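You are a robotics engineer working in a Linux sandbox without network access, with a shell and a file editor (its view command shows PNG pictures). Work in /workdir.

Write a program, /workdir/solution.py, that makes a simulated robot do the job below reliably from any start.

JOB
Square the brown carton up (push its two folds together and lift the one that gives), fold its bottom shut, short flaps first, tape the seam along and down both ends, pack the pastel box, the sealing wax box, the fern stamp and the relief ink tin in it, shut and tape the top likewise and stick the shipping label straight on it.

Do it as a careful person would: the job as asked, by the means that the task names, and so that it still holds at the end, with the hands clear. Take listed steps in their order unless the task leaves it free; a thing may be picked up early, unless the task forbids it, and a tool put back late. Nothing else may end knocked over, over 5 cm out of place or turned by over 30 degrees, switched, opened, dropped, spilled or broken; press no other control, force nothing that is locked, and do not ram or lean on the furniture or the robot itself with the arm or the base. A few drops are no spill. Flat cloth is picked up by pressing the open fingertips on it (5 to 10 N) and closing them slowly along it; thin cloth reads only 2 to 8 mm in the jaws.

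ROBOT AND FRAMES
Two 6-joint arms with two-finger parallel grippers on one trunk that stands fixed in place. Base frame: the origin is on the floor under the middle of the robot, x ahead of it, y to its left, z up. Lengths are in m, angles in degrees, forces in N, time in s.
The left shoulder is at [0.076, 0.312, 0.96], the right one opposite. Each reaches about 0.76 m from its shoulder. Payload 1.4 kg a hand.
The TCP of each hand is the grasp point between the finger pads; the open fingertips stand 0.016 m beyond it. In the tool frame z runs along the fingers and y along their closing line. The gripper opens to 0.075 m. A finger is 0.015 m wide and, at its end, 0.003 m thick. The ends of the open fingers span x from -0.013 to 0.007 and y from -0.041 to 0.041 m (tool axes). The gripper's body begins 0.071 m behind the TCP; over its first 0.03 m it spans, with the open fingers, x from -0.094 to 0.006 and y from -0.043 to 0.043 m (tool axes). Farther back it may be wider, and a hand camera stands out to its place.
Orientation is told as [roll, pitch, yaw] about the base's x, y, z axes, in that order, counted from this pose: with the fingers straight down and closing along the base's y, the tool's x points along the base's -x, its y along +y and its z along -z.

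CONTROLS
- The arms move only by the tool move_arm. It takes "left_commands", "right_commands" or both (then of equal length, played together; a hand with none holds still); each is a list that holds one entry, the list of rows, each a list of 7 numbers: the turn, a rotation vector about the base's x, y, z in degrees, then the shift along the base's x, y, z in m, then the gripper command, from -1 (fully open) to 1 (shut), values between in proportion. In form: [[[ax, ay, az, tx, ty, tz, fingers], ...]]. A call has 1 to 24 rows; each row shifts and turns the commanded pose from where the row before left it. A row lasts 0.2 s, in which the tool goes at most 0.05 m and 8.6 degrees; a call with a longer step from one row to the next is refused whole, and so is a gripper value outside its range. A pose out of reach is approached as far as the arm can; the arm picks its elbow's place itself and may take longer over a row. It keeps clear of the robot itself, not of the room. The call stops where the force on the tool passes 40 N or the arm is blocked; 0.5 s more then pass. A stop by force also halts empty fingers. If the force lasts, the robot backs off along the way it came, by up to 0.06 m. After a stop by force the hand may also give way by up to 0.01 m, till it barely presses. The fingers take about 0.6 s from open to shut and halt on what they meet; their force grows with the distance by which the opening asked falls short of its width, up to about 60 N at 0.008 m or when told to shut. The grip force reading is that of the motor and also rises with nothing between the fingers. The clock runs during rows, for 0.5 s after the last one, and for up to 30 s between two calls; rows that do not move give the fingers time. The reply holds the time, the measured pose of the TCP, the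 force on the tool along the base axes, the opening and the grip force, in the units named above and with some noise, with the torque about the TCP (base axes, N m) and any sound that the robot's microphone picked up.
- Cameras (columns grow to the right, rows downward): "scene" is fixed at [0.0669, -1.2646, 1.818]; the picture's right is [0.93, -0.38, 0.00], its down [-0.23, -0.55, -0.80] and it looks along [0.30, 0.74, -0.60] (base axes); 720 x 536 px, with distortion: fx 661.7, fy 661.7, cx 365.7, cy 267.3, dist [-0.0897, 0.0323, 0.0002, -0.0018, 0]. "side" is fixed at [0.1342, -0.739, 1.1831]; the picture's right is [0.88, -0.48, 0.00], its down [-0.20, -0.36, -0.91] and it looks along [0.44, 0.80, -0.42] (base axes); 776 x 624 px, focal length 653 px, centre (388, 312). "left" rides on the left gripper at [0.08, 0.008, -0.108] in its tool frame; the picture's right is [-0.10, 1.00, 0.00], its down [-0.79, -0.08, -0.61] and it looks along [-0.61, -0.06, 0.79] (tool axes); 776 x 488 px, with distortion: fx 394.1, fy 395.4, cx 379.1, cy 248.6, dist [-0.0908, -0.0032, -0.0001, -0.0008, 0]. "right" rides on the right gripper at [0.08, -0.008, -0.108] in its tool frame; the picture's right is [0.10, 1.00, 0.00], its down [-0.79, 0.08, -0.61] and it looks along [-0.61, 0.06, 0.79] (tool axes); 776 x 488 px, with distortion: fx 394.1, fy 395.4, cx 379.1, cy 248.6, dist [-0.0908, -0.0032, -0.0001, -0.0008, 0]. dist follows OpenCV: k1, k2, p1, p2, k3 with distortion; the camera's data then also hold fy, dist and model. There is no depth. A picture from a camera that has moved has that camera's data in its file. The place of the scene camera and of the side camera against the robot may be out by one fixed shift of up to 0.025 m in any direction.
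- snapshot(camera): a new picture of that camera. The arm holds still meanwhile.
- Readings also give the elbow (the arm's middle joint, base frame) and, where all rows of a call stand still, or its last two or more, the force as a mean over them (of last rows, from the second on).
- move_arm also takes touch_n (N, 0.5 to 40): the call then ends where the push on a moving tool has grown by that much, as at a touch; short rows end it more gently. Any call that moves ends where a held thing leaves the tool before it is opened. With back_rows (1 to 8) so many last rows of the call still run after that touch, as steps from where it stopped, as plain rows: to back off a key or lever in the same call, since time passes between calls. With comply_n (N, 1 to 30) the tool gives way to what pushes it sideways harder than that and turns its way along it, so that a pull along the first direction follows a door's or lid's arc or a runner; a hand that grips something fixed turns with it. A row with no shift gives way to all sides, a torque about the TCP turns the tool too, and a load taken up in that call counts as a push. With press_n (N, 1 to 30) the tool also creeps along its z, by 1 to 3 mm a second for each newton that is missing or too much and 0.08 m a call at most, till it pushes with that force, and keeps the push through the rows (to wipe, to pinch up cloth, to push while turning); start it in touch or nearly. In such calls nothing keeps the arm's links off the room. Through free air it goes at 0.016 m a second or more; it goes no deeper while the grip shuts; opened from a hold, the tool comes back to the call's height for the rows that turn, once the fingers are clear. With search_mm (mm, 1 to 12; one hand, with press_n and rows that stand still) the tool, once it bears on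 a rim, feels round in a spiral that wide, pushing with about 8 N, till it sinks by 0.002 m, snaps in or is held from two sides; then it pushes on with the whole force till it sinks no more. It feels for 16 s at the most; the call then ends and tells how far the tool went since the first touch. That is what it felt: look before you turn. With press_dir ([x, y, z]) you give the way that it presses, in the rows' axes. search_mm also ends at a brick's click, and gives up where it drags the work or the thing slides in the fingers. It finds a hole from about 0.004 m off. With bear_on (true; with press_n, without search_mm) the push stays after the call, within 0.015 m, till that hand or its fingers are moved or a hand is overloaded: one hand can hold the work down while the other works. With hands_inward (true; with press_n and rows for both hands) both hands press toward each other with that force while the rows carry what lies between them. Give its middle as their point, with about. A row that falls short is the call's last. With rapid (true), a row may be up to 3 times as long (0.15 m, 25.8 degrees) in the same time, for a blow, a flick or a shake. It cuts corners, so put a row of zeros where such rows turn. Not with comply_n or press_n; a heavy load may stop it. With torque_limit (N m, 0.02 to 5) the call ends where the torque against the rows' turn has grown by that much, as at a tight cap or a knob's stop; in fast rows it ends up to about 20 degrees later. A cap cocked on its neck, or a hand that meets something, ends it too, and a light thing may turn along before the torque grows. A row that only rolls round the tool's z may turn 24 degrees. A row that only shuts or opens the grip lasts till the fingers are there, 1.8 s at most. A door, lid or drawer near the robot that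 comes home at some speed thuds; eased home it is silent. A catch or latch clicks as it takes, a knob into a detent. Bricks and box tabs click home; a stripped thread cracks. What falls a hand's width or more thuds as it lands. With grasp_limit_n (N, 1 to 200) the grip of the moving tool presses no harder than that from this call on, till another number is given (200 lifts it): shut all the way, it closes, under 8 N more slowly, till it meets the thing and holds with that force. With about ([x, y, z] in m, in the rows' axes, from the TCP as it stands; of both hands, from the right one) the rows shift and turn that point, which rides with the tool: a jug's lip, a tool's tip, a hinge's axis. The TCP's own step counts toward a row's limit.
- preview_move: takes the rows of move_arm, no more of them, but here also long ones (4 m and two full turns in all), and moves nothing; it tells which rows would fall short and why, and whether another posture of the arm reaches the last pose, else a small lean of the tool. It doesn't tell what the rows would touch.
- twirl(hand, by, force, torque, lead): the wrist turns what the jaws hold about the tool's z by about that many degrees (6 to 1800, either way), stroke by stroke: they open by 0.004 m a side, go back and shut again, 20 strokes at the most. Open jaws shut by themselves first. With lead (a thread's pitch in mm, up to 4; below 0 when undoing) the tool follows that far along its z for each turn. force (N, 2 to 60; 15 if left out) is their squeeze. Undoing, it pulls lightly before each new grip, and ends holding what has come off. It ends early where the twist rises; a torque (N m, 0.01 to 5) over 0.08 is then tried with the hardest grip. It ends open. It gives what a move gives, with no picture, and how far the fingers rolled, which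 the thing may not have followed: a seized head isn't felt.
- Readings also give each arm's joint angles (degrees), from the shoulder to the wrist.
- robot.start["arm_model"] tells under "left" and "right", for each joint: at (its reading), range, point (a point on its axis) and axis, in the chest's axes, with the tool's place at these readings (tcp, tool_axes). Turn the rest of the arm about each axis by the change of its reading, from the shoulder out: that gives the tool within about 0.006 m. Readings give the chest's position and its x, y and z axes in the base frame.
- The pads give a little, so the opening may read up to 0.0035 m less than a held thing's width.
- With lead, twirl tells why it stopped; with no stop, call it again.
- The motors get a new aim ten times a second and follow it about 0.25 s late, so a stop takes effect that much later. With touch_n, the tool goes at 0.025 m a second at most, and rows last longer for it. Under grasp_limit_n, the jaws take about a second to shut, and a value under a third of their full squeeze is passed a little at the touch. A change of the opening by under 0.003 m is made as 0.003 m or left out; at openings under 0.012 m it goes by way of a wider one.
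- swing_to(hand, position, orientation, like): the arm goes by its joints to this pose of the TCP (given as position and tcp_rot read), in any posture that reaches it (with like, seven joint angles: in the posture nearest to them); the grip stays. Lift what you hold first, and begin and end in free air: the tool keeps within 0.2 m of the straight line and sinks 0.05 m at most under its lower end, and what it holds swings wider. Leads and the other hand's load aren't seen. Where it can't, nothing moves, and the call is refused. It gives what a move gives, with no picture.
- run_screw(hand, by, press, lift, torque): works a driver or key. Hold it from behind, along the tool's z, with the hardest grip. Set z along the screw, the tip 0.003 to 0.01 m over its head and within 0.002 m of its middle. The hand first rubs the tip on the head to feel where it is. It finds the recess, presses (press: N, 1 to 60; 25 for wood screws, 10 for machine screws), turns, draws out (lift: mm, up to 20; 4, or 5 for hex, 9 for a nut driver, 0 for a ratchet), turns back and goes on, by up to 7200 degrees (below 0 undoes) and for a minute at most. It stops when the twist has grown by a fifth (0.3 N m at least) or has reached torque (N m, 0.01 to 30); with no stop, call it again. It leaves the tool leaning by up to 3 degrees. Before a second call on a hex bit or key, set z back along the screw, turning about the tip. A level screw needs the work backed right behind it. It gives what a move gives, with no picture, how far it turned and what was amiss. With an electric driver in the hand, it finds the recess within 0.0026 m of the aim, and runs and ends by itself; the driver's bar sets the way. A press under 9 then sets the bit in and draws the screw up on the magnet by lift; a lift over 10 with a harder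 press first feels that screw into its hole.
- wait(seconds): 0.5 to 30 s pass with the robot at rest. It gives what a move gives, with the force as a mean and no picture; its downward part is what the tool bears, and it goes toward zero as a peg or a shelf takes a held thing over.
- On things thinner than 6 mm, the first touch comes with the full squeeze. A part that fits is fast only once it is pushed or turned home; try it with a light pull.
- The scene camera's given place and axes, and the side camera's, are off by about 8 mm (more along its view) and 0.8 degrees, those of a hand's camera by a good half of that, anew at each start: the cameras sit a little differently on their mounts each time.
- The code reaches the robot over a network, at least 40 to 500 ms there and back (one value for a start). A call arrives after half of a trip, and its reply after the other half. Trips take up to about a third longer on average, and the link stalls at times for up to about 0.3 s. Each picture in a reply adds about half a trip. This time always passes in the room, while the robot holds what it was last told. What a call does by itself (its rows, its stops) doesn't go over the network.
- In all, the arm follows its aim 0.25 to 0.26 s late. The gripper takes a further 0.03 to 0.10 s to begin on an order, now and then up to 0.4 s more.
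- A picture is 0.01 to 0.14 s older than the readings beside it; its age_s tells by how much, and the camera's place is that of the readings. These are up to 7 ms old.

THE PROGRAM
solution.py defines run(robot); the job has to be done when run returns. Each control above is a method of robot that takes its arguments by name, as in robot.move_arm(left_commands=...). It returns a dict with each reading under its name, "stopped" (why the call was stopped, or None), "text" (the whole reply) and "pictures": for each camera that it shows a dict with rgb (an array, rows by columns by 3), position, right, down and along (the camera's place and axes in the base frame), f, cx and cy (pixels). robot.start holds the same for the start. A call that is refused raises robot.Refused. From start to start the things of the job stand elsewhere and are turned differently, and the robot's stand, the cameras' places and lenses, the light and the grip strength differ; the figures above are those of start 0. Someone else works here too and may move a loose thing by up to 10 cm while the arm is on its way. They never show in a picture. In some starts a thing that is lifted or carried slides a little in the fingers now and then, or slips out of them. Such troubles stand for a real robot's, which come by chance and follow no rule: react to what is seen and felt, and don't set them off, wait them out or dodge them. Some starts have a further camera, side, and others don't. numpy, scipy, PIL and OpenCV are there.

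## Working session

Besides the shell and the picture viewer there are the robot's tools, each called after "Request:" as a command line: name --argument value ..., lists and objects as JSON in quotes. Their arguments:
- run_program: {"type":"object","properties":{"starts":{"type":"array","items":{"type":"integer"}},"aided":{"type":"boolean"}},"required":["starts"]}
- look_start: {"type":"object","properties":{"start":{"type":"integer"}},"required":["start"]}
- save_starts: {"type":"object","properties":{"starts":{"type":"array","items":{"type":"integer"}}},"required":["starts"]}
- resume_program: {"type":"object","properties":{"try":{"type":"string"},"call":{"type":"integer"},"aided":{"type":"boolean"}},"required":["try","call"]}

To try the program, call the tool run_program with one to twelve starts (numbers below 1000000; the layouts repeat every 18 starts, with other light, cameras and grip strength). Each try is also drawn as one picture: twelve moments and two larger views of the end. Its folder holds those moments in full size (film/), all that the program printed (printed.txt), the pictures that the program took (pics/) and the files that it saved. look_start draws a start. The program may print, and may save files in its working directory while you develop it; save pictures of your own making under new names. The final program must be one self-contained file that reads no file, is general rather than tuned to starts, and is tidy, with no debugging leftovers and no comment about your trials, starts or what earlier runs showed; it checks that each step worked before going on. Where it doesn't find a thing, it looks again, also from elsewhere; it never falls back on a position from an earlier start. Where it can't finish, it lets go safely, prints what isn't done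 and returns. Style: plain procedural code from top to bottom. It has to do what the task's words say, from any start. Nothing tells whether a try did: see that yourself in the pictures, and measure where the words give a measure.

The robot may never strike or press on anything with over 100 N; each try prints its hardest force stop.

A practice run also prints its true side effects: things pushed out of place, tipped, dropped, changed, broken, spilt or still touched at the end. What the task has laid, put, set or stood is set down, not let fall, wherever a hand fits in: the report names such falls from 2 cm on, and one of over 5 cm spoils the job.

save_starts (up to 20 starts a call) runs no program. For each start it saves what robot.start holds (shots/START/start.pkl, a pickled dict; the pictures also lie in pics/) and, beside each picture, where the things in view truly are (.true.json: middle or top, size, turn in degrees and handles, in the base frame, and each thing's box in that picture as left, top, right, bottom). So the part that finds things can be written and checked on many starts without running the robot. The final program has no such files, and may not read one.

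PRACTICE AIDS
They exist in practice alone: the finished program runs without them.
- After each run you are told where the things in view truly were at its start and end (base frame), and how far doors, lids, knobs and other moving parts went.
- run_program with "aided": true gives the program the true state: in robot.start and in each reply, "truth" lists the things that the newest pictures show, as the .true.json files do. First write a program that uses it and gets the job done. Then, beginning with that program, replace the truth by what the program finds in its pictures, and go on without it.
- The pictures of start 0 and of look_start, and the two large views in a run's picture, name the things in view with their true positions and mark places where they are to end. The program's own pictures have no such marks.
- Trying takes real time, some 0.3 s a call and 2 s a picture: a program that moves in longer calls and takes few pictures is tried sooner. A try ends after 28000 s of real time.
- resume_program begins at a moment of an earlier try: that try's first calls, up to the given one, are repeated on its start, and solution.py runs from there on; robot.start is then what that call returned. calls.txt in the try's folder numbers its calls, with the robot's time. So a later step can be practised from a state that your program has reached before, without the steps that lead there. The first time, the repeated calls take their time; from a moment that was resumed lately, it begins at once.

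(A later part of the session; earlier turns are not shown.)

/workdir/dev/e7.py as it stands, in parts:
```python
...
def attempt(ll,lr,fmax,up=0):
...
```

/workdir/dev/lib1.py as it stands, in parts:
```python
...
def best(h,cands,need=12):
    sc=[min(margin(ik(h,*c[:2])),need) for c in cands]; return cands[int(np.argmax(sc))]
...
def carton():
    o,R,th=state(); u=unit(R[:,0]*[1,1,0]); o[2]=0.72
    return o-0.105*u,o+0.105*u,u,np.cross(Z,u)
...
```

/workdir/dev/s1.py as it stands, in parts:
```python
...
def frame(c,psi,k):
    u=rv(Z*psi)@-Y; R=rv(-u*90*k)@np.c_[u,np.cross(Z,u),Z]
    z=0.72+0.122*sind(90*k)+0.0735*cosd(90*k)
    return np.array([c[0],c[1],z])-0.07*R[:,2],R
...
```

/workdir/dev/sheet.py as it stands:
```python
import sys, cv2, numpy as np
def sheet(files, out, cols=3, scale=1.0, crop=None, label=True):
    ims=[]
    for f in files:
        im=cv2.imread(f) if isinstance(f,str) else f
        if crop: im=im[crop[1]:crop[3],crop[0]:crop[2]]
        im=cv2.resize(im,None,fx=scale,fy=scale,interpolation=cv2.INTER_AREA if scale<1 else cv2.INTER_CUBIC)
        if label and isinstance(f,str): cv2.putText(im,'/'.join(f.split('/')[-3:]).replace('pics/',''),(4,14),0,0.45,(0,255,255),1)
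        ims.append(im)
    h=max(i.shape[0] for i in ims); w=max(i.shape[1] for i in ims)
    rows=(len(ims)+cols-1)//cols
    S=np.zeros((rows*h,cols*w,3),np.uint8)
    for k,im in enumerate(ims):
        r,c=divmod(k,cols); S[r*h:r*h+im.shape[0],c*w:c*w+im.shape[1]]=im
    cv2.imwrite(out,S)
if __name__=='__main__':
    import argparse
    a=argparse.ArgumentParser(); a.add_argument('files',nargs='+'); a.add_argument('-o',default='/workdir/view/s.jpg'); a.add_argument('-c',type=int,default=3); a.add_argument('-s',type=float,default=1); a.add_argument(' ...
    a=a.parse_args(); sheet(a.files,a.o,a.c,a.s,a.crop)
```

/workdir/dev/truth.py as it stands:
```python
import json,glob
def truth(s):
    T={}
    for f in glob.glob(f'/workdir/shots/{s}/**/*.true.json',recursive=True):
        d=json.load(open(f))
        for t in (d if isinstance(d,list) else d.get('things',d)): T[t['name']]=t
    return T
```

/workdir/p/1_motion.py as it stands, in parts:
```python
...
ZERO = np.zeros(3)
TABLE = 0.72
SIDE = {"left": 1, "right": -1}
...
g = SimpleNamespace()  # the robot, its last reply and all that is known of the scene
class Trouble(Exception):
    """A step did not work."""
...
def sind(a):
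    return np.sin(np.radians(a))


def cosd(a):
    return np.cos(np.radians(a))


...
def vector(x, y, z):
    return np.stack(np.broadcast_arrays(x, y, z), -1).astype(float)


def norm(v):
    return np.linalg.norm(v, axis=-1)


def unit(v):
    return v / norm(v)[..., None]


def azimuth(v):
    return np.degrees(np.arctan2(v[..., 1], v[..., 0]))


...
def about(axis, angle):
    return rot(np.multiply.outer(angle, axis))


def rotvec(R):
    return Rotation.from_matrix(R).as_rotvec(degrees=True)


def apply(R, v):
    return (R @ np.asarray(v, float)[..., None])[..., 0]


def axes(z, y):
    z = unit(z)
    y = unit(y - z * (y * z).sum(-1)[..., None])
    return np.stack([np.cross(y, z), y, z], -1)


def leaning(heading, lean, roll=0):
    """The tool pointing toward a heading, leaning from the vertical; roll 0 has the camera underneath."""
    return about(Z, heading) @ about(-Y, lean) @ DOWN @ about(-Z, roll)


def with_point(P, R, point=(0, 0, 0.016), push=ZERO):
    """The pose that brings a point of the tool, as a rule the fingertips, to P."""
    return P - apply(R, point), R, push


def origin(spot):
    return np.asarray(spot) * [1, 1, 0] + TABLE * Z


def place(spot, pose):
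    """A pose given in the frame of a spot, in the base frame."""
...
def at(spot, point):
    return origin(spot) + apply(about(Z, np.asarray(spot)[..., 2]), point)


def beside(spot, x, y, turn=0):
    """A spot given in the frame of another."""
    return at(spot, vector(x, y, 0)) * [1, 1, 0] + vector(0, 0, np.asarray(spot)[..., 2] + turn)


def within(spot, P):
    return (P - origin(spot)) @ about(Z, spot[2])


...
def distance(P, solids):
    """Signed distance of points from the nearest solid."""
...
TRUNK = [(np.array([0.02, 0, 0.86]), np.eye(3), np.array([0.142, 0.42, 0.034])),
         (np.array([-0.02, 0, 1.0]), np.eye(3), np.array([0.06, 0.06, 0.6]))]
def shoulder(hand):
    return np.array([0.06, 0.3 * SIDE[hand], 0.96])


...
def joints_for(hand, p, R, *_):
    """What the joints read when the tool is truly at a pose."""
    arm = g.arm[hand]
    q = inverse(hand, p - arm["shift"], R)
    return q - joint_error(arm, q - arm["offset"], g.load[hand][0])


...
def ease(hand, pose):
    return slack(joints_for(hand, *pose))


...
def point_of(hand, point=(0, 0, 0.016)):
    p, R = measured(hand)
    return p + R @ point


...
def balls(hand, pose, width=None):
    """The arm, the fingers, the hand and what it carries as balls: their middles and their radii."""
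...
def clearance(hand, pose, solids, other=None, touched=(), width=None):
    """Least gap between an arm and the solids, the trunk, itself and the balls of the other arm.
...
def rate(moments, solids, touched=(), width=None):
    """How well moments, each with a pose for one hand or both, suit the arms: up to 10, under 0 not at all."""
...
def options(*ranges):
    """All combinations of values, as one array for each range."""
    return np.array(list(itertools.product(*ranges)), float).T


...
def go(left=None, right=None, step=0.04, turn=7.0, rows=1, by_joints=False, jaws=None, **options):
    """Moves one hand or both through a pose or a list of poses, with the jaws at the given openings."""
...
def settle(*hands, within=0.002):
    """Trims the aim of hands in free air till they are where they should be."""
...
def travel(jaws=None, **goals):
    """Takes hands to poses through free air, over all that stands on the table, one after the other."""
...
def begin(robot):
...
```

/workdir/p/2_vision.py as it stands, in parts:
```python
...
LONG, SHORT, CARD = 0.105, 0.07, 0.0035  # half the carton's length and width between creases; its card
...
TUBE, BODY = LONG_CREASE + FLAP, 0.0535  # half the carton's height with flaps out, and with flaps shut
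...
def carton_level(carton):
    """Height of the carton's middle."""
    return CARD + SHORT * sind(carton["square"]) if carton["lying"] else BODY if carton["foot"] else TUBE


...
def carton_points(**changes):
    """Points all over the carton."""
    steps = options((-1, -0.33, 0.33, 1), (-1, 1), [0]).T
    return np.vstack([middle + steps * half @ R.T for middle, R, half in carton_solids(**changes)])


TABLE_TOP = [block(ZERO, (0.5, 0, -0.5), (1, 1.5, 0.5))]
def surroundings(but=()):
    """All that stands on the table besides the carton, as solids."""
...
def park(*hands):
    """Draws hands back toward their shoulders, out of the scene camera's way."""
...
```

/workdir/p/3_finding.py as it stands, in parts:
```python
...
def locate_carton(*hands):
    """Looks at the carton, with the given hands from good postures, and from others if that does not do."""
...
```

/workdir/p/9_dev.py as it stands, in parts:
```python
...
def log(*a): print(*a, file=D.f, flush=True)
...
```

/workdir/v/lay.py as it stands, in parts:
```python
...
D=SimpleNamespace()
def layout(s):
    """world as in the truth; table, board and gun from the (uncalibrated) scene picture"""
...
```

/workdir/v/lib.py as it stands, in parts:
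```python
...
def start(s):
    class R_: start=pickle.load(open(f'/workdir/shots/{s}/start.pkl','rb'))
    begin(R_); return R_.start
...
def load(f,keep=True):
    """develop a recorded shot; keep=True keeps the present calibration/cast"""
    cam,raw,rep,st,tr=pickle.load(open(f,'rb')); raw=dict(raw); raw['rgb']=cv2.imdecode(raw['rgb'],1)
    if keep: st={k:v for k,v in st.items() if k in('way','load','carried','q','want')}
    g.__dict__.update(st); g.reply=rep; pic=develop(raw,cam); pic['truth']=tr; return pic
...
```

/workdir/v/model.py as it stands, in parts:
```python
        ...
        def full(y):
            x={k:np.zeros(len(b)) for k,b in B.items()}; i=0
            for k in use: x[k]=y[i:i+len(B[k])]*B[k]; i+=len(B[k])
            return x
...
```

```bash
cd /workdir; cat > p/5_carton.py <<'E'


# ---------------------------------------------------------------- making up the carton

FLAT = {"lying": True, "square": 2, "foot": 0, "flaps": np.zeros(4)}
LYING = {**FLAT, "square": 90}
STANDING = {"lying": False, "square": 90, "flaps": np.zeros(4)}
FOLD_LIFTER = axes(vector(0.1, sind(30), -cosd(30)), Y)
LEDGE_HOLDER = axes(vector(sind(20), -0.15, -cosd(20)), X)
LEDGE = np.array([-0.121, 0.07, 0])  # where the lower layer of the flat carton juts out under the upper one


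def placed(spot, moments):
    return [{hand: place(spot, pose) for hand, pose in moment.items()} for moment in moments]


def suits(spots, moments, width=0.03):
    """Scores of spots for moments that are given in their frame."""
    return rate(placed(spots, moments), surroundings(), TABLE_TOP, width)


def room(spots, overhang=0.015, **state):
    """Scores of spots as places for the carton in some state: clear of other things and firmly on the table."""
    P = at(spots[..., None, :], within(g.carton["spot"], carton_points(**state)))
    depth = within(g.table, P)[..., 0].min(-1)
    return 400 * np.minimum(distance(P, surroundings()).min(-1) - 0.008, depth + overhang)


def choose_spot(what, wish, turns, *scorers):
    """The spot that suits all scorers and lies nearest to a wish."""
    spots = options(np.arange(0.26, 0.56, 0.01), np.arange(-0.32, 0.17, 0.02), turns).T
    score = np.full(len(spots), 5.0)
    for scorer in scorers:
        score = np.minimum(score, scorer(spots))
        rank = score - 12 * norm((spots - wish) * [1, 1, 0.003])
        keep = np.argsort(-rank)[:max(60, (score > 0).sum())]
        spots, score, rank = spots[keep], score[keep], rank[keep]
    D.plan = score[0]
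    return best(spots, rank + 100 * (score > -4) - 50, what)


def drag_pose(hand, x, y, heading, lean, up=0):
    return with_point(vector(x, y * SIDE[hand], 0.008 + up), leaning(heading, lean), (0.006, 0, 0.016))


def drag(goal):
    """Slides the flat carton to a spot under the fingertips of both hands."""
    spots = np.linspace(g.carton["spot"], goal, 5)
    styles, poses = options((-0.08, 0, 0.07), (0.06, 0.09, 0.12), range(-90, 91, 10), range(15, 46, 5)), {}
    for hand in SIDE:
        x, y, heading, lean = styles
        score = suits(spots[::2, None], [{hand: drag_pose(hand, *styles, up)} for up in (0, 0.04)]).min(0)
        aside = np.abs(heading + goal[2] - azimuth(origin(goal) - shoulder(hand)))
        style = best(styles.T, np.minimum(score, 6) + 4 - 0.05 * np.abs(lean - 25) - 0.015 * aside + 30 * (y - 0.12),
                     "slide the carton", -3)
        poses[hand] = partial(drag_pose, hand, *style)
    approach({hand: poses[hand](0.06) for hand in SIDE}, dict.fromkeys(SIDE, 0.03), 0.03)
    spots[0] = g.carton["spot"]
    act(**{hand: poses[hand](0.012) for hand in SIDE})
    settle(*SIDE, within=0.003)
    act(**{hand: (*poses[hand]()[:2], -6 * Z) for hand in SIDE}, rows=5)
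    paths = {hand: [place(spot, poses[hand]())[:2] for spot in spots] for hand in SIDE}
    go(**{hand: [(*pose, 2.4 * unit(path[-1][0] - path[0][0]) - 6 * Z) for pose in path[1:]] + [path[-1]]
          for hand, path in paths.items()}, step=0.008, rows=3)
    g.carton["spot"] = goal
    act(**{hand: poses[hand](0.06) for hand in SIDE})
    locate_carton()


def act(left=None, right=None, **options):
    """Like go, for poses in the carton's frame."""
    def convert(path):
        return [convert(pose) for pose in path] if isinstance(path, list) else path and place(g.carton["spot"], path)

    go(convert(left), convert(right), **options)


def approach(poses, jaws, leeway=0.015):
    """Takes hands to poses in the carton's frame and sees that the carton is still there."""
    travel(**placed(g.carton["spot"], [poses])[0], jaws=jaws)
    if locate_carton() > leeway:
        raise Trouble("the carton has moved")


def fold_pose(angle, radius=0.135, up=0, push=ZERO):
    """The right fingertips at the flat carton's right fold, with its wall raised by an angle."""
    low = np.interp(angle, (120, 150), (0.0045, -0.0055))
    P = vector(-0.104, -0.035 - radius * cosd(angle), radius * sind(angle) - low + up)
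    return with_point(P, about(Y, 0.4 * np.clip(angle - 60, 0, 40)) @ FOLD_LIFTER, push=push)


def flat_spot():
    """Where the carton can be squared up and then stood up."""
    holder = with_point(LEDGE, LEDGE_HOLDER)
    moments = [{"left": holder, "right": fold_pose(angle, radius)} for angle, radius in ((2, 0.16), (60, 0.135))]
    moments += [{"left": with_point(LEDGE, about(-Y, 16) @ LEDGE_HOLDER)}, {"right": fold_pose(152)}]
    styles = options((40, 55), (-0.06, -0.03), (0, 12), [0])

    def standing_up(spots):
        lying = beside(spots, 0, SHORT)[:, None]
        return np.min([ease("left", flap_pose(lying, lying, TUBE, 90, *styles, 0, 0, back)) for back in (0, 0.055)],
                      0).max(1) - 1

    return choose_spot("square the carton up", g.carton["spot"], range(-60, 16, 5), partial(room, overhang=0.04, **FLAT),
                       lambda spots: 400 * (within(g.table, at(spots, LEDGE))[:, 0] - 0.022),
                       lambda spots: room(beside(spots, 0, SHORT + 0.06), 1, **{**FLAT, "square": 150}),
                       standing_up, partial(suits, moments=moments, width=0))


def lay_ready():
    """Slides the flat carton to where it can be squared up, round what is in the way."""
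    goal = flat_spot()
    for _ in range(7):
        spot = g.carton["spot"]
        if norm((goal - spot) * [1, 1, 0.003]) < 0.014:
            return
        ways = np.vstack([goal, (spot + goal) / 2 + options(*[np.arange(-3, 4) * 0.02] * 2, (-16, -8, 0, 8, 16)).T])
        legs = np.concatenate([np.linspace(spot, ways, 5), np.linspace(ways, goal, 5)])
        score = np.minimum(room(legs, 0.07, **FLAT), min(room(spot, 0.07, **FLAT), 0)).min(0)
        way = ways[np.argmax(score - 5 * norm((ways - goal) * [1, 1, 0.003]))]
        attempt(drag, spot + (way - spot) / max(1, norm((way - spot) * [1, 1, 0.004]) / 0.16))


def square_up():
    """Holds the flat carton's lower layer, pushes the right fold toward the left one and lifts it over the top."""
    def holder(ahead, up, roll=0, push=0):
        return with_point(LEDGE + vector(ahead, 0, up), about(-Y, roll) @ LEDGE_HOLDER, push=-push * Z)

    lay_ready()
    approach({"left": holder(-0.016, 0.05), "right": fold_pose(2, 0.158, 0.05)}, dict.fromkeys(SIDE, 0))
    act(left=holder(-0.016, 0.012), right=fold_pose(2, 0.158, 0.012))
    settle(*SIDE)
    act(left=holder(-0.016, 0, push=1.5), right=fold_pose(2, 0.158, 0, -1.5 * Z), step=0.004)
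    level = {hand: np.clip(point_of(hand)[2] - TABLE, -0.007, 0.007) for hand in SIDE}
    log("level", level)
    act(left=holder(-0.016, level["left"] + 0.006), right=fold_pose(2, 0.158, 0.02), rows=2)
    for ahead in (-0.016, -0.009, -0.003, 0.003, 0.01):
        act(left=holder(ahead, level["left"] + 0.006), step=0.003)
        settle("left")
    act(left=holder(0.012, level["left"] - 0.002), step=0.002)
    tip = point_of("left")

    def holding(roll):
        return with_point(tip - 0.006 * Z, about(Z, g.carton["spot"][2]) @ about(-Y, roll) @ LEDGE_HOLDER, push=-10 * Z)

    def lifting(angle, radius=0.135, up=0, push=ZERO):
        return place(g.carton["spot"], fold_pose(angle, radius, level["right"] + up, push))

    go(left=holding(0), rows=5)
    g.carton["spot"] = beside(g.carton["spot"], 0.01, 0)
    locate_carton()
    go(right=lifting(2, 0.15, 0.002), step=0.006)
    settle("right")
    go(right=[lifting(2, 0.13, 0.001)] + [lifting(2, 0.13, 0.001, 3 * Y)] * 2, step=0.004, rows=2)
    for angle in (6, 14, 24, 40, 60, 80, 95, 110, 125):
        go(left=holding(min(16, 0.7 * angle)), right=lifting(angle, push=(3 if angle < 30 else 1) * Y), step=0.008)
    R = g.want["left"][1]
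    go(left=[with_point(tip + apply(about(Z, g.carton["spot"][2]), away), R)
             for away in ((-0.005, 0, 0.005), (-0.07, 0.05, 0.04))], step=0.02)
    go(right=[lifting(angle, push=-2 * Z) for angle in (140, 152, 152)], step=0.008)
    go(right=[lifting(angle) for angle in (135, 120, 105, 90, 75)] + [lifting(75, up=0.04)], step=0.015)
    g.carton.update(LYING, spot=beside(g.carton["spot"], 0, SHORT))
    locate_carton("left")
    if abs(g.carton["square"] - 90) > 22:
        raise Trouble("the carton is not square")


def flap_pose(start, end, foot, square, heading, aside, droop, rise, share, lift=0, back=0):
    """The left hand on the upper long flap of the lying carton, which has gone a share of the way to standing."""
    spot = start + (end - start) * [share, share, min(1, 1.5 * share)]
    tipped = about(Y, 90 * share)
    P = vector(-0.106 - back, 0.7 * back - SHORT * cosd(square) - aside, 0.0718)
    height = foot * sind(90 * share) + (SHORT + CARD) * cosd(90 * share) + lift
    R = about(Y, droop * max(0, 1 - 4 * share) - rise * max(0, 4 * share - 3)) @ about(Z, -heading) @ axes(X, Z)
    return place(spot, (apply(tipped, P) + height * Z, tipped @ R))


def stand_up(goal):
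    """Takes the lying carton by its upper long flap and stands it on its far end."""
    foot = carton_level({**g.carton, **STANDING})
    styles = options((30, 40, 50, 55), (-0.085, -0.06, -0.03, 0), (0, 6, 12, 18), (0, 6, 12))

    def pose(*args):
        return flap_pose(g.carton["spot"], goal, foot, g.carton["square"], *args)

    stations = (0, 0, 0.055), (0,), (0.5, 0.012), (0.75, 0.012), (1, 0.012), (1, 0, 0.05)
    score = rate([{"left": pose(*styles, *station)} for station in stations], surroundings() + TABLE_TOP)
    heading, aside, droop, rise = styles
    style = best(styles.T, np.minimum(score, 8) - 0.2 * (droop + rise) - 0.02 * np.abs(heading - 40) + 10 * aside,
                 "stand the carton up", -9)
    park("right")
    travel(left=pose(*style, 0, 0, 0.055), jaws={"left": 0.05})
    if locate_carton() > 0.02:
        raise Trouble("the carton has moved")
    go(left=pose(*style, 0, 0, 0.045))
    settle("left", within=0.003)
    go(left=pose(*style, 0), step=0.015)
    go(jaws={"left": 0}, rows=4)
    go(left=[pose(*style, share, 0.012) for share in (0.1, 0.2, 0.33, 0.5, 0.66, 0.8, 0.9, 1)], step=0.025, turn=6)
    go(left=pose(*style, 1, -0.002), step=0.005)
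    go(jaws={"left": 0.05}, rows=4)
    go(left=pose(*style, 1, 0, 0.05))
    g.carton.update(STANDING, spot=goal, square=g.carton["square"])
    locate_carton("left")
E
python3 - <<'E'
import re
s=open('/workdir/p/2_vision.py').read()
s=s.replace('''    steps = options((-1, -0.33, 0.33, 1), (-1, 1), [0]).T''','''    steps = options(np.linspace(-1, 1, 6), (-1, 1), [0]).T''')
open('/workdir/p/2_vision.py','w').write(s)
E
cat > v/t7.py <<'E'
exec(open('/workdir/v/lay.py').read().split("if __name__")[0])
for s in range(18):
    layout(s); g.goods={}; t=time.time()
    try: sp=flat_spot(); print(s,g.table.round(2),g.carton['spot'],'->',sp,round(D.plan,1),round(time.time()-t,1))
    except Trouble as e: print(s,e,D.plan)
E
python3 v/t7.py
```

```text
0 [ 0.36 -0.13  0.  ] [  0.515  -0.128 -21.   ] -> [  0.52  -0.14 -30.  ] 4.8 3.0
1 [ 0.26 -0.18 -1.  ] [ 0.437 -0.179 19.   ] -> [ 0.45 -0.12 15.  ] -3.1 2.7
2 [ 0.35 -0.29 -0.5 ] [ 0.49  -0.288 17.   ] -> [ 0.52 -0.16 15.  ] 1.8 2.7
3 [ 0.34 -0.32 -3.  ] [ 0.484 -0.331 -3.   ] -> [ 0.51 -0.18  5.  ] 4.7 2.9
4 no way within reach to square the carton up -12.01364560617194
5 [ 0.26 -0.11  0.  ] [ 0.417 -0.108 27.   ] -> [ 0.46 -0.16 10.  ] 2.4 2.4
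6 [ 0.26 -0.19 -1.  ] [ 0.356 -0.196  5.   ] -> [ 0.45 -0.08 15.  ] -2.7 2.8
7 [ 0.31 -0.2  -0.5 ] [  0.479  -0.202 -33.   ] -> [ 0.47 -0.2   5.  ] 5.0 2.8
8 [ 0.31 -0.15 -0.5 ] [ 0.499 -0.149 27.   ] -> [ 0.46 -0.16  5.  ] 0.6 2.7
9 no way within reach to square the carton up -13.362764324228245
10 [ 0.26 -0.18  0.  ] [ 0.486 -0.185  5.   ] -> [ 0.46 -0.22 -5.  ] 0.8 2.7
11 no way within reach to square the carton up -21.885716754569422
12 no way within reach to square the carton up -10.056788451345286
13 [  0.24   0.02 -43.5 ] [  0.428  -0.153 -52.   ] -> [ 0.45 -0.08 15.  ] -1.9 1.9
14 [ 0.31 -0.13 -1.  ] [ 0.5   -0.133  4.   ] -> [ 0.47 -0.16  5.  ] 0.7 2.7
15 no way within reach to square the carton up -8.318282829521268
16 no way within reach to square the carton up -21.885716754569422
17 no way within reach to square the carton up -29.43385922017347
```

```bash
cd /workdir; cat > v/t8.py <<'E'
exec(open('/workdir/v/lay.py').read().split("if __name__")[0])
layout(0); g.goods={}
styles = options((20,30,40,55,70,80), (-0.08,-0.06, -0.03,0,0.03), (0, 10,20), [0])
for psi in (-45,-30,-15,0,15,30,45):
    print('psi',psi,' y=',np.arange(-0.24,0.13,0.04))
    for x in np.arange(0.34,0.53,0.03):
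        sp=vector(x,np.arange(-0.24,0.13,0.04),psi)[:,None]
        sc=rate([{'left':flap_pose(sp,sp,TUBE,90,*styles,0,0,b)} for b in (0,0.05)],TABLE_TOP)
        i=(np.minimum(sc,4)-0.05*styles[2]).argmax(1)
        print(f'  {x:.2f}',' '.join(f'{sc[j,k]:3.0f}({styles[0][k]:.0f},{styles[1][k]*100:2.0f},{styles[2][k]:2.0f})' if sc[j,k]>-3 else '      .      ' for j,k in enumerate(i)))
E
python3 v/t8.py
```

```text
psi -45  y= [-0.24 -0.2  -0.16 -0.12 -0.08 -0.04  0.    0.04  0.08  0.12]
  0.34   7(70,-6,10)   7(70,-3,10)   4(40,-8,20)   7(40,-8,20)   0(30,-8,20)  -3(30,-6,20)  -1(70, 0,10)  -2(55,-6,10)  -1(55,-3,10)  -1(40,-6,10)
  0.37   8(55,-8,10)  10(55,-8,10)   4(55,-8,10)   6(30,-8,20)   5(30,-8,20)   0(20,-8,20)       .             .        -0(55, 0,10)  -1(55, 3,10)
  0.40   4(40,-8,10)  10(55,-8,10)   8(55,-6,10)   4(40,-8,10)   8(20,-8,20)   4(20,-8,20)  -1(20,-3,20)       .             .             .      
  0.43   5(30,-8,10)   8(40,-8,10)  10(40,-8,10)  10(40,-8,10)   6(55, 3,10)   7(20,-6,20)   3(20,-3,20)  -3(20, 0,20)       .             .      
  0.46   5(70, 0, 0)   4(20,-8,10)   7(30,-8,10)   8(30,-8,10)   9(30,-8,10)   6(30,-6,10)   4(20,-8,10)   3(20, 3,20)       .             .      
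  0.49   6(55,-8, 0)   4(55,-8, 0)   7(20,-8,10)   6(20,-8,10)   7(20,-8,10)   8(20,-8,10)   6(20,-8,10)   4(20,-3,10)       .             .      
  0.52   5(40,-8, 0)   4(55,-8, 0)  10(20,-8,10)  10(20,-8,10)  10(20,-8,10)  10(20,-8,10)   6(20,-8,10)   5(20,-3,10)   0(20, 3,10)       .      
psi -30  y= [-0.24 -0.2  -0.16 -0.12 -0.08 -0.04  0.    0.04  0.08  0.12]
  0.34       .             .         3(80,-8,20)  -2(70,-8,20)   0(80,-6,10)  -2(80,-8,10)  -3(80,-6,10)  -2(70,-8,10)       .             .      
  0.37   4(70,-8,20)   7(80,-8,20)   4(80,-6,20)   3(80,-3,20)   2(80, 0,20)       .        -3(80,-3,10)  -1(70,-6,10)   0(70,-3,10)  -2(55,-6,10)
  0.40  10(70,-8,20)  10(70,-8,20)  10(70,-8,20)   8(70,-6,20)   7(55,-8,20)  -0(80, 0,10)  -2(40,-6,20)  -2(80, 3,10)  -0(70, 0,10)   1(70, 3,10)
  0.43   7(80,-8,10)   5(80,-6,10)   6(70,-8,10)   5(70,-6,10)  10(55,-6,20)   6(40,-8,20)   2(40,-6,20)  -1(30,-6,20)       .             .      
  0.46   4(55, 0,10)   8(70,-8,10)   6(70,-8,10)   6(70,-3,10)   5(55,-8,10)   6(30,-8,20)   7(30,-8,20)   4(40, 0,20)   2(20,-6,20)       .      
  0.49   4(80,-6, 0)   6(55,-8,10)   5(55,-8,10)   8(55,-8,10)  10(55,-8,10)   6(55,-3,10)   4(40,-8,10)   9(20,-8,20)   5(30, 0,20)   1(20, 0,20)
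  0.52   4(70,-8, 0)   6(80, 0, 0)  10(55,-8,10)  10(55,-8,10)   9(55,-8,10)   7(40,-8,10)   8(40,-8,10)   5(30,-8,10)   5(20,-6,20)   7(20, 0,20)
psi -15  y= [-0.24 -0.2  -0.16 -0.12 -0.08 -0.04  0.    0.04  0.08  0.12]
  0.34       .             .             .             .             .             .             .             .             .             .      
  0.37       .             .             .             .             .             .             .             .             .             .      
  0.40       .             .             .             .             .             .             .         2(80,-8,10)  -1(80,-6,10)  -3(80,-3,10)
  0.43  -0(80,-3,20)       .             .             .        -3(80,-8,20)  -1(80,-6,20)  -1(80,-6,10)  -1(80,-3,10)  -0(80,-3,10)   0(70,-6,10)
  0.46   5(80, 3,10)   4(80, 3,20)  -1(80, 3,20)       .         4(80,-8,20)   7(70,-8,20)   0(80, 0,20)   2(55,-6,20)   2(70, 3,20)       .      
  0.49   4(80, 3, 0)   5(55,-8,20)   4(70, 0,20)   4(80,-8,20)   7(70,-8,20)   8(70,-8,20)   6(55,-8,20)   7(55,-6,20)   4(40,-8,20)   1(55, 3,20)
  0.52   5(70, 3, 0)   5(55, 0,10)   4(20,-8,20)   6(40,-8,20)   4(40,-8,20)   4(70,-8,10)  10(55,-8,20)   7(40,-8,20)   7(40,-8,20)   7(30,-8,20)
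psi 0  y= [-0.24 -0.2  -0.16 -0.12 -0.08 -0.04  0.    0.04  0.08  0.12]
  0.34       .             .             .             .             .             .             .             .             .             .      
  0.37       .             .             .             .             .             .             .             .             .             .      
  0.40       .             .             .             .             .             .             .             .             .             .      
  0.43       .             .             .             .             .             .             .             .             .             .      
  0.46       .             .             .             .             .             .             .             .             .             .      
  0.49   3(80, 3,20)   2(80, 3,20)   0(80, 3,20)       .             .             .             .             .        -1(70,-8,20)       .      
  0.52   5(80, 0, 0)   4(80, 3, 0)   6(80, 3,20)   2(70, 3,20)  -0(70, 3,20)       .             .         1(80,-8,20)   4(70,-8,20)   1(80, 0,20)
psi 15  y= [-0.24 -0.2  -0.16 -0.12 -0.08 -0.04  0.    0.04  0.08  0.12]
  0.34       .             .             .             .             .             .             .             .             .             .      
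  0.37       .             .             .             .             .             .             .             .             .             .      
  0.40       .             .             .             .             .             .             .             .             .             .      
  0.43       .             .             .             .             .             .             .             .             .             .      
  0.46       .             .             .             .             .             .             .             .             .             .      
  0.49       .             .             .             .             .             .             .             .             .             .      
  0.52   3(80, 3,20)   2(80, 3,20)   1(80, 3,20)  -1(80, 3,20)  -1(20, 3,20)  -1(20, 3,20)  -1(20, 3,20)  -1(20, 3,20)  -1(20, 3,20)  -1(20, 3,20)
psi 30  y= [-0.24 -0.2  -0.16 -0.12 -0.08 -0.04  0.    0.04  0.08  0.12]
  0.34       .             .             .             .             .             .             .             .             .             .      
  0.37       .             .             .             .             .             .             .             .             .             .      
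  0.40       .             .             .             .             .             .             .             .             .             .      
  0.43       .             .             .             .             .             .             .             .             .             .      
  0.46       .             .             .             .             .             .             .             .             .             .      
  0.49       .             .             .             .             .        -2(20, 3,20)  -2(20, 3,20)  -2(20, 3,20)  -2(20, 3,20)  -2(20, 3,20)
  0.52       .        -3(80, 3,20)       .         3(40, 3,20)   4(20, 0,20)   5(20, 3,10)   4(20, 0,20)   4(20, 0,20)   4(20, 0,20)   4(20, 0,20)
psi 45  y= [-0.24 -0.2  -0.16 -0.12 -0.08 -0.04  0.    0.04  0.08  0.12]
  0.34       .             .             .             .             .             .             .             .             .             .      
  0.37       .             .             .             .             .             .             .             .             .             .      
  0.40       .             .             .             .             .             .             .             .             .             .      
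  0.43       .             .             .             .             .             .             .             .             .             .      
  0.46       .             .             .             .             .             .             .        -0(20, 3,20)   4(20, 3,20)   4(20, 3,20)
  0.49       .             .             .             .        -0(40, 3,20)   4(40, 3,20)   5(30, 3,10)   5(30, 3,10)   6(20, 3,10)   5(20, 3,10)
  0.52       .             .        -1(55, 0,20)   3(55, 3,20)   8(40, 0,20)   5(30, 0,10)   7(30, 0,10)   6(20,-3,10)   5(20,-3,10)   6(20,-3,10)
```

```bash
cd /workdir; python3 - <<'E'
s=open('/workdir/p/5_carton.py').read()
a=s.index('def flat_spot'); b=s.index('def lay_ready')
s=s[:a]+'''def flat_spot():
    """Where the carton can be squared up."""
    holder = with_point(LEDGE, LEDGE_HOLDER)
    moments = [{"left": holder, "right": fold_pose(angle, radius)} for angle, radius in ((2, 0.16), (60, 0.135))]
    moments += [{"left": with_point(LEDGE, about(-Y, 16) @ LEDGE_HOLDER)}, {"right": fold_pose(152)}]
    return choose_spot("square the carton up", g.carton["spot"], range(-60, 26, 5), partial(room, overhang=0.04, **FLAT),
                       lambda spots: 400 * (within(g.table, at(spots, LEDGE))[:, 0] - 0.022),
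                       lambda spots: room(beside(spots, 0, SHORT + 0.06), 1, **{**FLAT, "square": 150}),
                       partial(suits, moments=moments, width=0))


'''+s[b:]
open('/workdir/p/5_carton.py','w').write(s)
E
python3 v/t7.py; cat > v/draw.py <<'E'
def draw(solids,col,im=None,k=520):
    if im is None:
        im=np.full((int(0.85*k),int(1.3*k),3),255,np.uint8)
        for x in np.arange(0,0.9,0.1): cv2.line(im,(0,int((0.85-x)*k)),(9999,int((0.85-x)*k)),(215,)*3 if abs(x-0.4)>0.01 else (150,)*3,1)
        for y in np.arange(-0.7,0.6,0.1): cv2.line(im,(int((0.55-y)*k),0),(int((0.55-y)*k),9999),(215,)*3 if abs(y)>0.01 else (150,)*3,1)
        for sp in (g.table,g.board):
            P=at(sp,vector(0,np.array([-1,1]),0)); cv2.line(im,*[(int((0.55-p[1])*k),int((0.85-p[0])*k)) for p in P],(0,0,0),1)
    for m,R,h in solids:
        if h.max()>0.9: continue
        P=m+options(*[(-1,1)]*3).T*h@R.T; cv2.polylines(im,[cv2.convexHull(np.c_[(0.55-P[:,1])*k,(0.85-P[:,0])*k].astype(np.int32))],True,col,1)
    return im
E
```

```text
0 [ 0.36 -0.13  0.  ] [  0.515  -0.128 -21.   ] -> [  0.52  -0.14 -30.  ] 4.8 3.5
1 [ 0.26 -0.18 -1.  ] [ 0.437 -0.179 19.   ] -> [ 0.45 -0.08 25.  ] -3.2 3.6
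2 [ 0.35 -0.29 -0.5 ] [ 0.49  -0.288 17.   ] -> [ 0.52 -0.16 15.  ] 1.8 3.3
3 [ 0.34 -0.32 -3.  ] [ 0.484 -0.331 -3.   ] -> [ 0.51 -0.18  5.  ] 4.7 3.7
4 no way within reach to square the carton up -9.453805497817314
5 [ 0.26 -0.11  0.  ] [ 0.417 -0.108 27.   ] -> [ 0.46 -0.08 15.  ] 2.4 3.2
6 [ 0.26 -0.19 -1.  ] [ 0.356 -0.196  5.   ] -> [ 0.46 -0.06 25.  ] 3.0 3.2
7 [ 0.31 -0.2  -0.5 ] [  0.479  -0.202 -33.   ] -> [ 0.47 -0.2   5.  ] 5.0 4.0
8 [ 0.31 -0.15 -0.5 ] [ 0.499 -0.149 27.   ] -> [ 0.48 -0.04 25.  ] 3.3 3.0
9 no way within reach to square the carton up -9.453805497817314
10 [ 0.26 -0.18  0.  ] [ 0.486 -0.185  5.   ] -> [ 0.46 -0.08 25.  ] 4.4 3.2
11 no way within reach to square the carton up -14.453805497817319
12 no way within reach to square the carton up -10.056788451345286
13 [  0.24   0.02 -43.5 ] [  0.428  -0.153 -52.   ] -> [ 0.46 -0.06 25.  ] 4.4 3.1
14 [ 0.31 -0.13 -1.  ] [ 0.5   -0.133  4.   ] -> [ 0.48 -0.06 10.  ] 4.8 3.5
15 no way within reach to square the carton up -8.318282829521268
16 no way within reach to square the carton up -14.453805497817319
17 no way within reach to square the carton up -16.08390260942096
```

```bash
cd /workdir; cat > v/t8.py <<'E'
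exec(open('/workdir/v/lay.py').read().split("if __name__")[0])
layout(0); g.goods={}
M=[("left",with_point(LEDGE, LEDGE_HOLDER)),("left",with_point(LEDGE, about(-Y, 16) @ LEDGE_HOLDER)),("right",fold_pose(2,0.16)),("right",fold_pose(60)),("right",fold_pose(152))]
Ys=np.arange(-0.28,0.0,0.06)
for psi in (-40,-20,0,20):
    print('psi',psi,' y=',Ys)
    for x in np.arange(0.34,0.5,0.03):
        sp=vector(x,Ys,psi)
        E=np.array([ease(h,place(sp,p)) for h,p in M]); C=np.array([clearance(h,place(sp,p),[],None,TABLE_TOP,0) for h,p in M])*500
        print(f'  {x:.2f}',' | '.join(' '.join('  .' if min(e,c)>3 else f'{e:3.0f}' if e<c else f'c{-c:2.0f}' for e,c in zip(E[:,j],C[:,j])) for j in range(len(Ys))))
print(joints_for('right',*place(vector(0.38,-0.2,0),M[2][1])),joints_for('right',*place(vector(0.38,-0.2,0),M[3][1])),joints_for('left',*place(vector(0.38,-0.2,0),M[0][1])))
E
python3 v/t8.py
```

```text
psi -40  y= [-0.28 -0.22 -0.16 -0.1  -0.04]
  0.34   . c 9 c21 c20   . |   . c 9 c36 c16   . |   . c 9 c36 c16   . |   . c10 -97 c16   . |   . c11 c36 c16   .
  0.37   . c-1 c20 c17   . |   . c-0 c35 c 6   . |   . c 1 c35 c 6   . |   . c 3 c35 c 6   . |   . c 4 c35 c 6   .
  0.40   .   . c20 c 7   . |   .   . c30 c 2   . |   .   . c30 c 2   . |   .   . c30 c 2   . |   .   . c30 c 2   .
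  0.43   .   . c20 c 2   . |   .   . c20 c 2   . |   .   . c20 c 2   . |   .   . c20 c 2   . |   .   . c20 c 2   .
  0.46   .   . c20   .   . |   .   . c20   .   . |   .   . c20   .   . |   .   . c20   .   . |   .   . c20   .   .
  0.49   .   . c14   .   . |   .   . c14   .   . |   .   . c14   .   . |   .   . c14   .   . |   .   . c14   .   .
psi -20  y= [-0.28 -0.22 -0.16 -0.1  -0.04]
  0.34 c15 c37 c 6 c14 c 6 | c15 c37 c20 c26 c 6 | c15 c37 c24 c13 c 6 | c15 c37 c24 c 4 c 6 | c15 c37 c24 c 4 c 6
  0.37 c 0 c22 c 6 c 5   . | c 0 c22 c20 c14   . | c 0 c22 c20 c 7   . | c 0 c22 c20 c 2   . | c 0 c22 c20 c 2   .
  0.40   . c 7 c 6 c 2   . |   . c 7 c20 c 2   . |   . c 7 c20 c 2   . |   . c 7 c20 c 2   . |   . c 8 c20 c 2   .
  0.43   .   . c 6 c-1   . |   .   . c20 c-1   . |   .   . c20 c-1   . |   . c-1 c20 c-1   . |   . c 1 c20 c-1   .
  0.46   .   . c 2   .   . |   .   . c 9   .   . |   .   . c 9   .   . |   .   . c 9   .   . |   .   . c 9   .   .
  0.49   1   .   .   .   . |   .   .   .   .   . |   .   .   .   .   . |   .   .   .   .   . |   .   .   .   .   .
psi 0  y= [-0.28 -0.22 -0.16 -0.1  -0.04]
  0.34 c26 c38   .   . c11 | c26 c38   . c 2 c11 | c26 c38 c20 c 9 c11 | c26 c38 c20 c 5 c11 | c26 c38 c20 c 2 c11
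  0.37 c15 c38   .   . c-1 | c15 c38   . c 1 c-1 | c15 c38 c15 c 1 c-1 | c15 c38 c15 c 1 c-1 | c15 c38 c15 c 1 c-1
  0.40 -10 c23   .   .   . | c-0 c23   .   .   . | c-0 c23 c 0   .   . | c-0 c23 c 0   .   . | c-0 c23 c 0   .   .
  0.43 -21 c 8   .   .   . |   . c 8   .   .   . |   . c 8   .   .   . |   . c 8   .   .   . |   . c 8   .   .   .
  0.46 -21  -5   .   .   . |   .   .   .   .   . |   .   .   .   .   . |   .   .   .   .   . |   .   .   .   .   .
  0.49 -21 -15   .   .   . |   .   .   .   .   . |   .   .   .   .   . |   .   .   .   .   . |   .   .   .   .   .
psi 20  y= [-0.28 -0.22 -0.16 -0.1  -0.04]
  0.34 c26 c38   .   . c 9 | c26 c38   .   . c 9 | c26 c38   .   . c 9 | c26 c38   .   . c 9 | c26 c38   .   . c 9
  0.37 -21 c38   .   .   . | -21 c38   .   .   . | c18 c38   .   .   . | c18 c38   .   .   . | c18 c38   .   .   .
  0.40 -21 c25   .   .   . | -21 c25   .   .   . | c11 c25   .   .   . | c11 c25   .   .   . | c11 c25   .   .   .
  0.43 -21 -21   .   .   . | -21 -21   .   .   . |   . c10   .   .   . |   . c10   .   .   . |   . c10   .   .   .
  0.46 -21 -21 -12   .   . | -21 -21   .   .   . |   .   .   .   .   . |   .   .   .   .   . |   .   .   .   .   .
  0.49 -21 -21 -21   .   . | -21 -21  -5   .   . |   2   .   .   .   . |   .   .   .   .   . |   .   .   .   .   .
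[-37.544  38.751 122.213  34.086  62.928 -42.831] [-21.108  10.063 131.151  44.958  60.002 -24.398] [ 72.903  55.543  81.64   27.936 106.241 -17.601]
```

```bash
cd /workdir; cat > x/pv.py <<'E'
def run(robot):
    begin(robot); park('left','right'); rng=np.random.default_rng(1); out=[]
    for a in g.arm.values(): a['give']=np.zeros(3)
    for h in SIDE:
        N=40000; p=rng.uniform((0.17,-0.45,0.72),(0.42,0.45,0.92),(N,3)); R=leaning(*rng.uniform((-90,0,-120),(90,75,120),(N,3)).T)
        c=clearance(h,(p,R),[],None,(),0); ok=np.flatnonzero((ease(h,(p,R))>4)&(c>-0.05)&(c<0.01))[:200]
        for i in ok:
            p0,R0=g.command[h]; mid=(p[i]+[0.06,0,0.1],R[i]); rows=[[*rotvec(R[i]@R0.T),*(mid[0]-p0),1],[0,0,0,-0.06,0,-0.1,1]]
            try: t=robot.preview_move(**{h+'_commands':[[list(map(float,r)) for r in rows]]})['text']
            except Exception as e: t='EXC '+str(e)
            out.append((h,p[i],R[i],c[i],t))
    pickle.dump(out,open('pv.pkl','wb'))
E
dev/mk pv
```

```text
(no output)
```

Request:
run_program --starts '[0]' --aided true

```text
start 0: the program ran to its end; ended at 209 s after 402 calls; force stops 0; side effects: none; picture: runs/068_start0/film.png
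truly, at the start (base frame, m): brown carton middle [0.54, -0.063, 0.722], turned -111.0 degrees; pastel box middle [0.405, 0.252, 0.731], turned -26.0 degrees; brown carton inside top [0.498, -0.047, 0.793], turned -111.0 degrees; sealing wax box middle [0.414, 0.148, 0.73], turned -4.0 degrees; fern stamp middle [0.572, 0.229, 0.732], turned -149.0 degrees; relief ink tin middle [0.535, 0.124, 0.737], turned 62.0 degrees; shipping label middle [0.703, 0.185, 0.795], turned -78.0 degrees; brown carton back bottom flap middle [0.409, -0.163, 0.731], turned to 0.0 degrees (shut 90.0, open 0.0); brown carton front bottom flap middle [0.459, -0.032, 0.722], turned to 0.0 degrees (shut 90.0, open 0.0); brown carton right bottom flap middle [0.4, -0.197, 0.724], turned to -0.0 degrees (shut 90.0, open 0.0); brown carton left bottom flap middle [0.476, -0.001, 0.728], turned to 0.0 degrees (shut 90.0, open 0.0); brown carton back wall middle [0.489, -0.194, 0.731], turned to 178.0 degrees (shut 90.0, open 0.0); brown carton right wall middle [0.477, -0.227, 0.724], turned to 2.0 degrees (shut 90.0, open 0.0); brown carton left wall middle [0.553, -0.031, 0.728], turned to 2.0 degrees (shut 90.0, open 0.0); brown carton back top flap middle [0.57, -0.225, 0.731], turned to 0.0 degrees (shut 90.0, open 0.0); brown carton right top flap middle [0.554, -0.256, 0.724], turned to -0.0 degrees (shut 90.0, open 0.0)
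truly, at the end (base frame, m): brown carton middle [0.54, -0.063, 0.722], turned -111.0 degrees; pastel box middle [0.405, 0.252, 0.731], turned -26.0 degrees; brown carton inside top [0.498, -0.047, 0.793], turned -111.0 degrees; sealing wax box middle [0.414, 0.148, 0.73], turned -4.0 degrees; fern stamp middle [0.572, 0.229, 0.732], turned -149.0 degrees; relief ink tin middle [0.535, 0.124, 0.737], turned 62.0 degrees; shipping label middle [0.703, 0.185, 0.795], turned -78.0 degrees; brown carton left bottom flap middle [0.476, -0.001, 0.728], turned to 0.0 degrees (shut 90.0, open 0.0)
truly, parts that move: brown carton back bottom flap turns from 90 (shut) to 0 (open) degrees: 0 at the start, 0 to 0 on the way, 0 at the end; brown carton front bottom flap turns from 90 (shut) to 0 (open) degrees: 0 at the start, 0 to 0 on the way, 0 at the end; brown carton right bottom flap turns from 90 (shut) to 0 (open) degrees: -0 at the start, -0 to -0 on the way, -0 at the end; brown carton left bottom flap turns from 90 (shut) to 0 (open) degrees: 0 at the start, 0 to 0 on the way, 0 at the end; brown carton back wall turns from 90 (shut) to 0 (open) degrees: 178 at the start, 178 to 178 on the way, 178 at the end; brown carton right wall turns from 90 (shut) to 0 (open) degrees: 2 at the start, 2 to 2 on the way, 2 at the end; brown carton left wall turns from 90 (shut) to 0 (open) degrees: 2 at the start, 2 to 2 on the way, 2 at the end; brown carton back top flap turns from 90 (shut) to 0 (open) degrees: 0 at the start, 0 to 0 on the way, 0 at the end
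```

```bash
cd /workdir; python3 - <<'E'
import pickle,glob,re,collections
out=pickle.load(open(sorted(glob.glob('runs/*_start0/pv.pkl'))[-1],'rb'))
C=collections.Counter(re.sub(r'[-\d.]+','#',o[4])[:420] for o in out)
for k,v in C.most_common(8): print(v,repr(k))
E
```

```text
200 'every row is in reach'
53 "left hand would fall short: row # (row #: the arm would meet the robot's body; short by # m and # degrees; no clear posture reaches the last pose from here; it does with the tool turned by [#, #, #] degrees about the base axes)"
42 "right hand would fall short: row # (row #: the arm would meet the robot's body; short by # m and # degrees; no clear posture reaches the last pose from here; it does with the tool turned by [#, #, #] degrees about the base axes)"
20 "left hand would fall short: row # (row #: the arm would meet the robot's body; short by # m and # degrees; no clear posture reaches the last pose from here)"
18 'right hand would fall short: row #, # (row #: joint # at its end (# is at the shoulder); short by # m and # degrees; another posture of the arm reaches the last pose)'
11 "right hand would fall short: row # (row #: the arm would meet the robot's body; short by # m and # degrees; no clear posture reaches the last pose from here)"
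10 'right hand would fall short: row #, # (row #: joint # at its end (# is at the shoulder); short by # m and # degrees; no clear posture reaches the last pose from here; it does with the tool turned by [#, #, #] degrees about the base axes)'
6 "right hand would fall short: row #, # (row #: the arm would meet the robot's body; short by # m and # degrees; no clear posture reaches the last pose from here)"
```

```bash
cd /workdir; cat > v/t9.py <<'E'
exec(open('/workdir/v/lib.py').read())
start(0)
for a in g.arm.values(): a['give']=np.zeros(3)
out=pickle.load(open('/workdir/runs/068_start0/pv.pkl','rb')); rows=[]
for h,p,R,c,t in out:
    if 'at its end' in t or 'row 1' in t: continue
    P,r=balls(h,(p,R),0); d=distance(P,TRUNK)-r; d[:5]=1; s=(norm(P[:5,None]-P[None,19:])-r[:5,None]-r[19:]); 
    rows.append(('body' in t,d.min(),d.argmin(),s.min(),s.min(0).argmin()+19,P[d.argmin()]))
ok=np.array([not r[0] for r in rows]); d=np.array([r[1] for r in rows]); s=np.array([r[3] for r in rows]); k=np.array([r[2] for r in rows])
for b in np.unique(k):
    m=(k==b)&(s>0.02)
    if m.any(): print(b,'ok',np.sort(d[m&ok]*1000).round()[:12],'bad',np.sort(d[m&~ok]*1000).round()[::-1][:12])
m=d>0.025; print('self ok',np.sort(s[m&ok]*1000).round()[:25],'bad',np.sort(s[m&~ok]*1000).round()[::-1][:12])
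for r in rows:
    if r[0] and r[1]>0.003 and r[3]>0.01: print(round(r[1]*1000),r[2],r[5],round(r[3]*1000))
E
python3 v/t9.py
```

```text
6 ok [4.] bad []
7 ok [-0.] bad []
8 ok [] bad [-22.]
9 ok [3.] bad []
10 ok [-22. -17. -16. -12.  -6.  -2.   4.   4.  10.  12.  13.  16.] bad [-13. -13. -14. -21. -22. -25.]
11 ok [14.] bad [14.]
13 ok [22.] bad []
14 ok [10.] bad []
15 ok [5. 7.] bad []
16 ok [19. 20. 21.] bad []
17 ok [9.] bad [14.]
19 ok [-1. 11. 15. 22.] bad [-8.]
20 ok [ 6.  9. 10. 11. 11. 16. 22.] bad [ 15.   1.  -1. -19. -25. -25. -34.]
21 ok [ 8. 16. 17. 20. 22. 25. 26.] bad [ -1.  -2.  -4. -13. -13. -13. -14. -15. -15. -33.]
22 ok [-5.  3. 10. 12.] bad []
23 ok [2. 6.] bad [ 14.  13.   0.  -1.  -2.  -3.  -4.  -9. -16. -19.]
24 ok [-1.] bad [-29.]
25 ok [-13.  -9.  -1.  11.  13.  13.  16.  18.  21.  23.  25.] bad [  1.  -6. -10. -18. -18. -25. -25. -29. -30.]
26 ok [22.] bad [ -5.  -9. -13. -20. -20. -21. -21. -22.]
27 ok [-31. -28. -28. -27. -25. -25. -23. -22. -19. -18. -18. -18.] bad [ -7. -11. -14. -16. -17. -17. -21. -22. -29. -31. -32. -32.]
28 ok [-31. -30. -27. -26. -23. -22. -20. -16. -16. -15. -13. -12.] bad [  9.  -0.  -4.  -6.  -6.  -8.  -9. -12. -13. -15. -17. -19.]
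self ok [-20.  -4.  -3.   3.   5.  10.  14.  14.  21.] bad [-14. -16. -18.]
9 28 [0.185 0.03  0.805] 159
14 17 [0.192 0.103 0.897] 41
13 23 [0.205 0.266 0.872] 49
14 11 [0.182 0.073 0.836] 186
14 23 [ 0.189 -0.455  0.823] 122
15 20 [ 0.207 -0.382  0.879] 94
```

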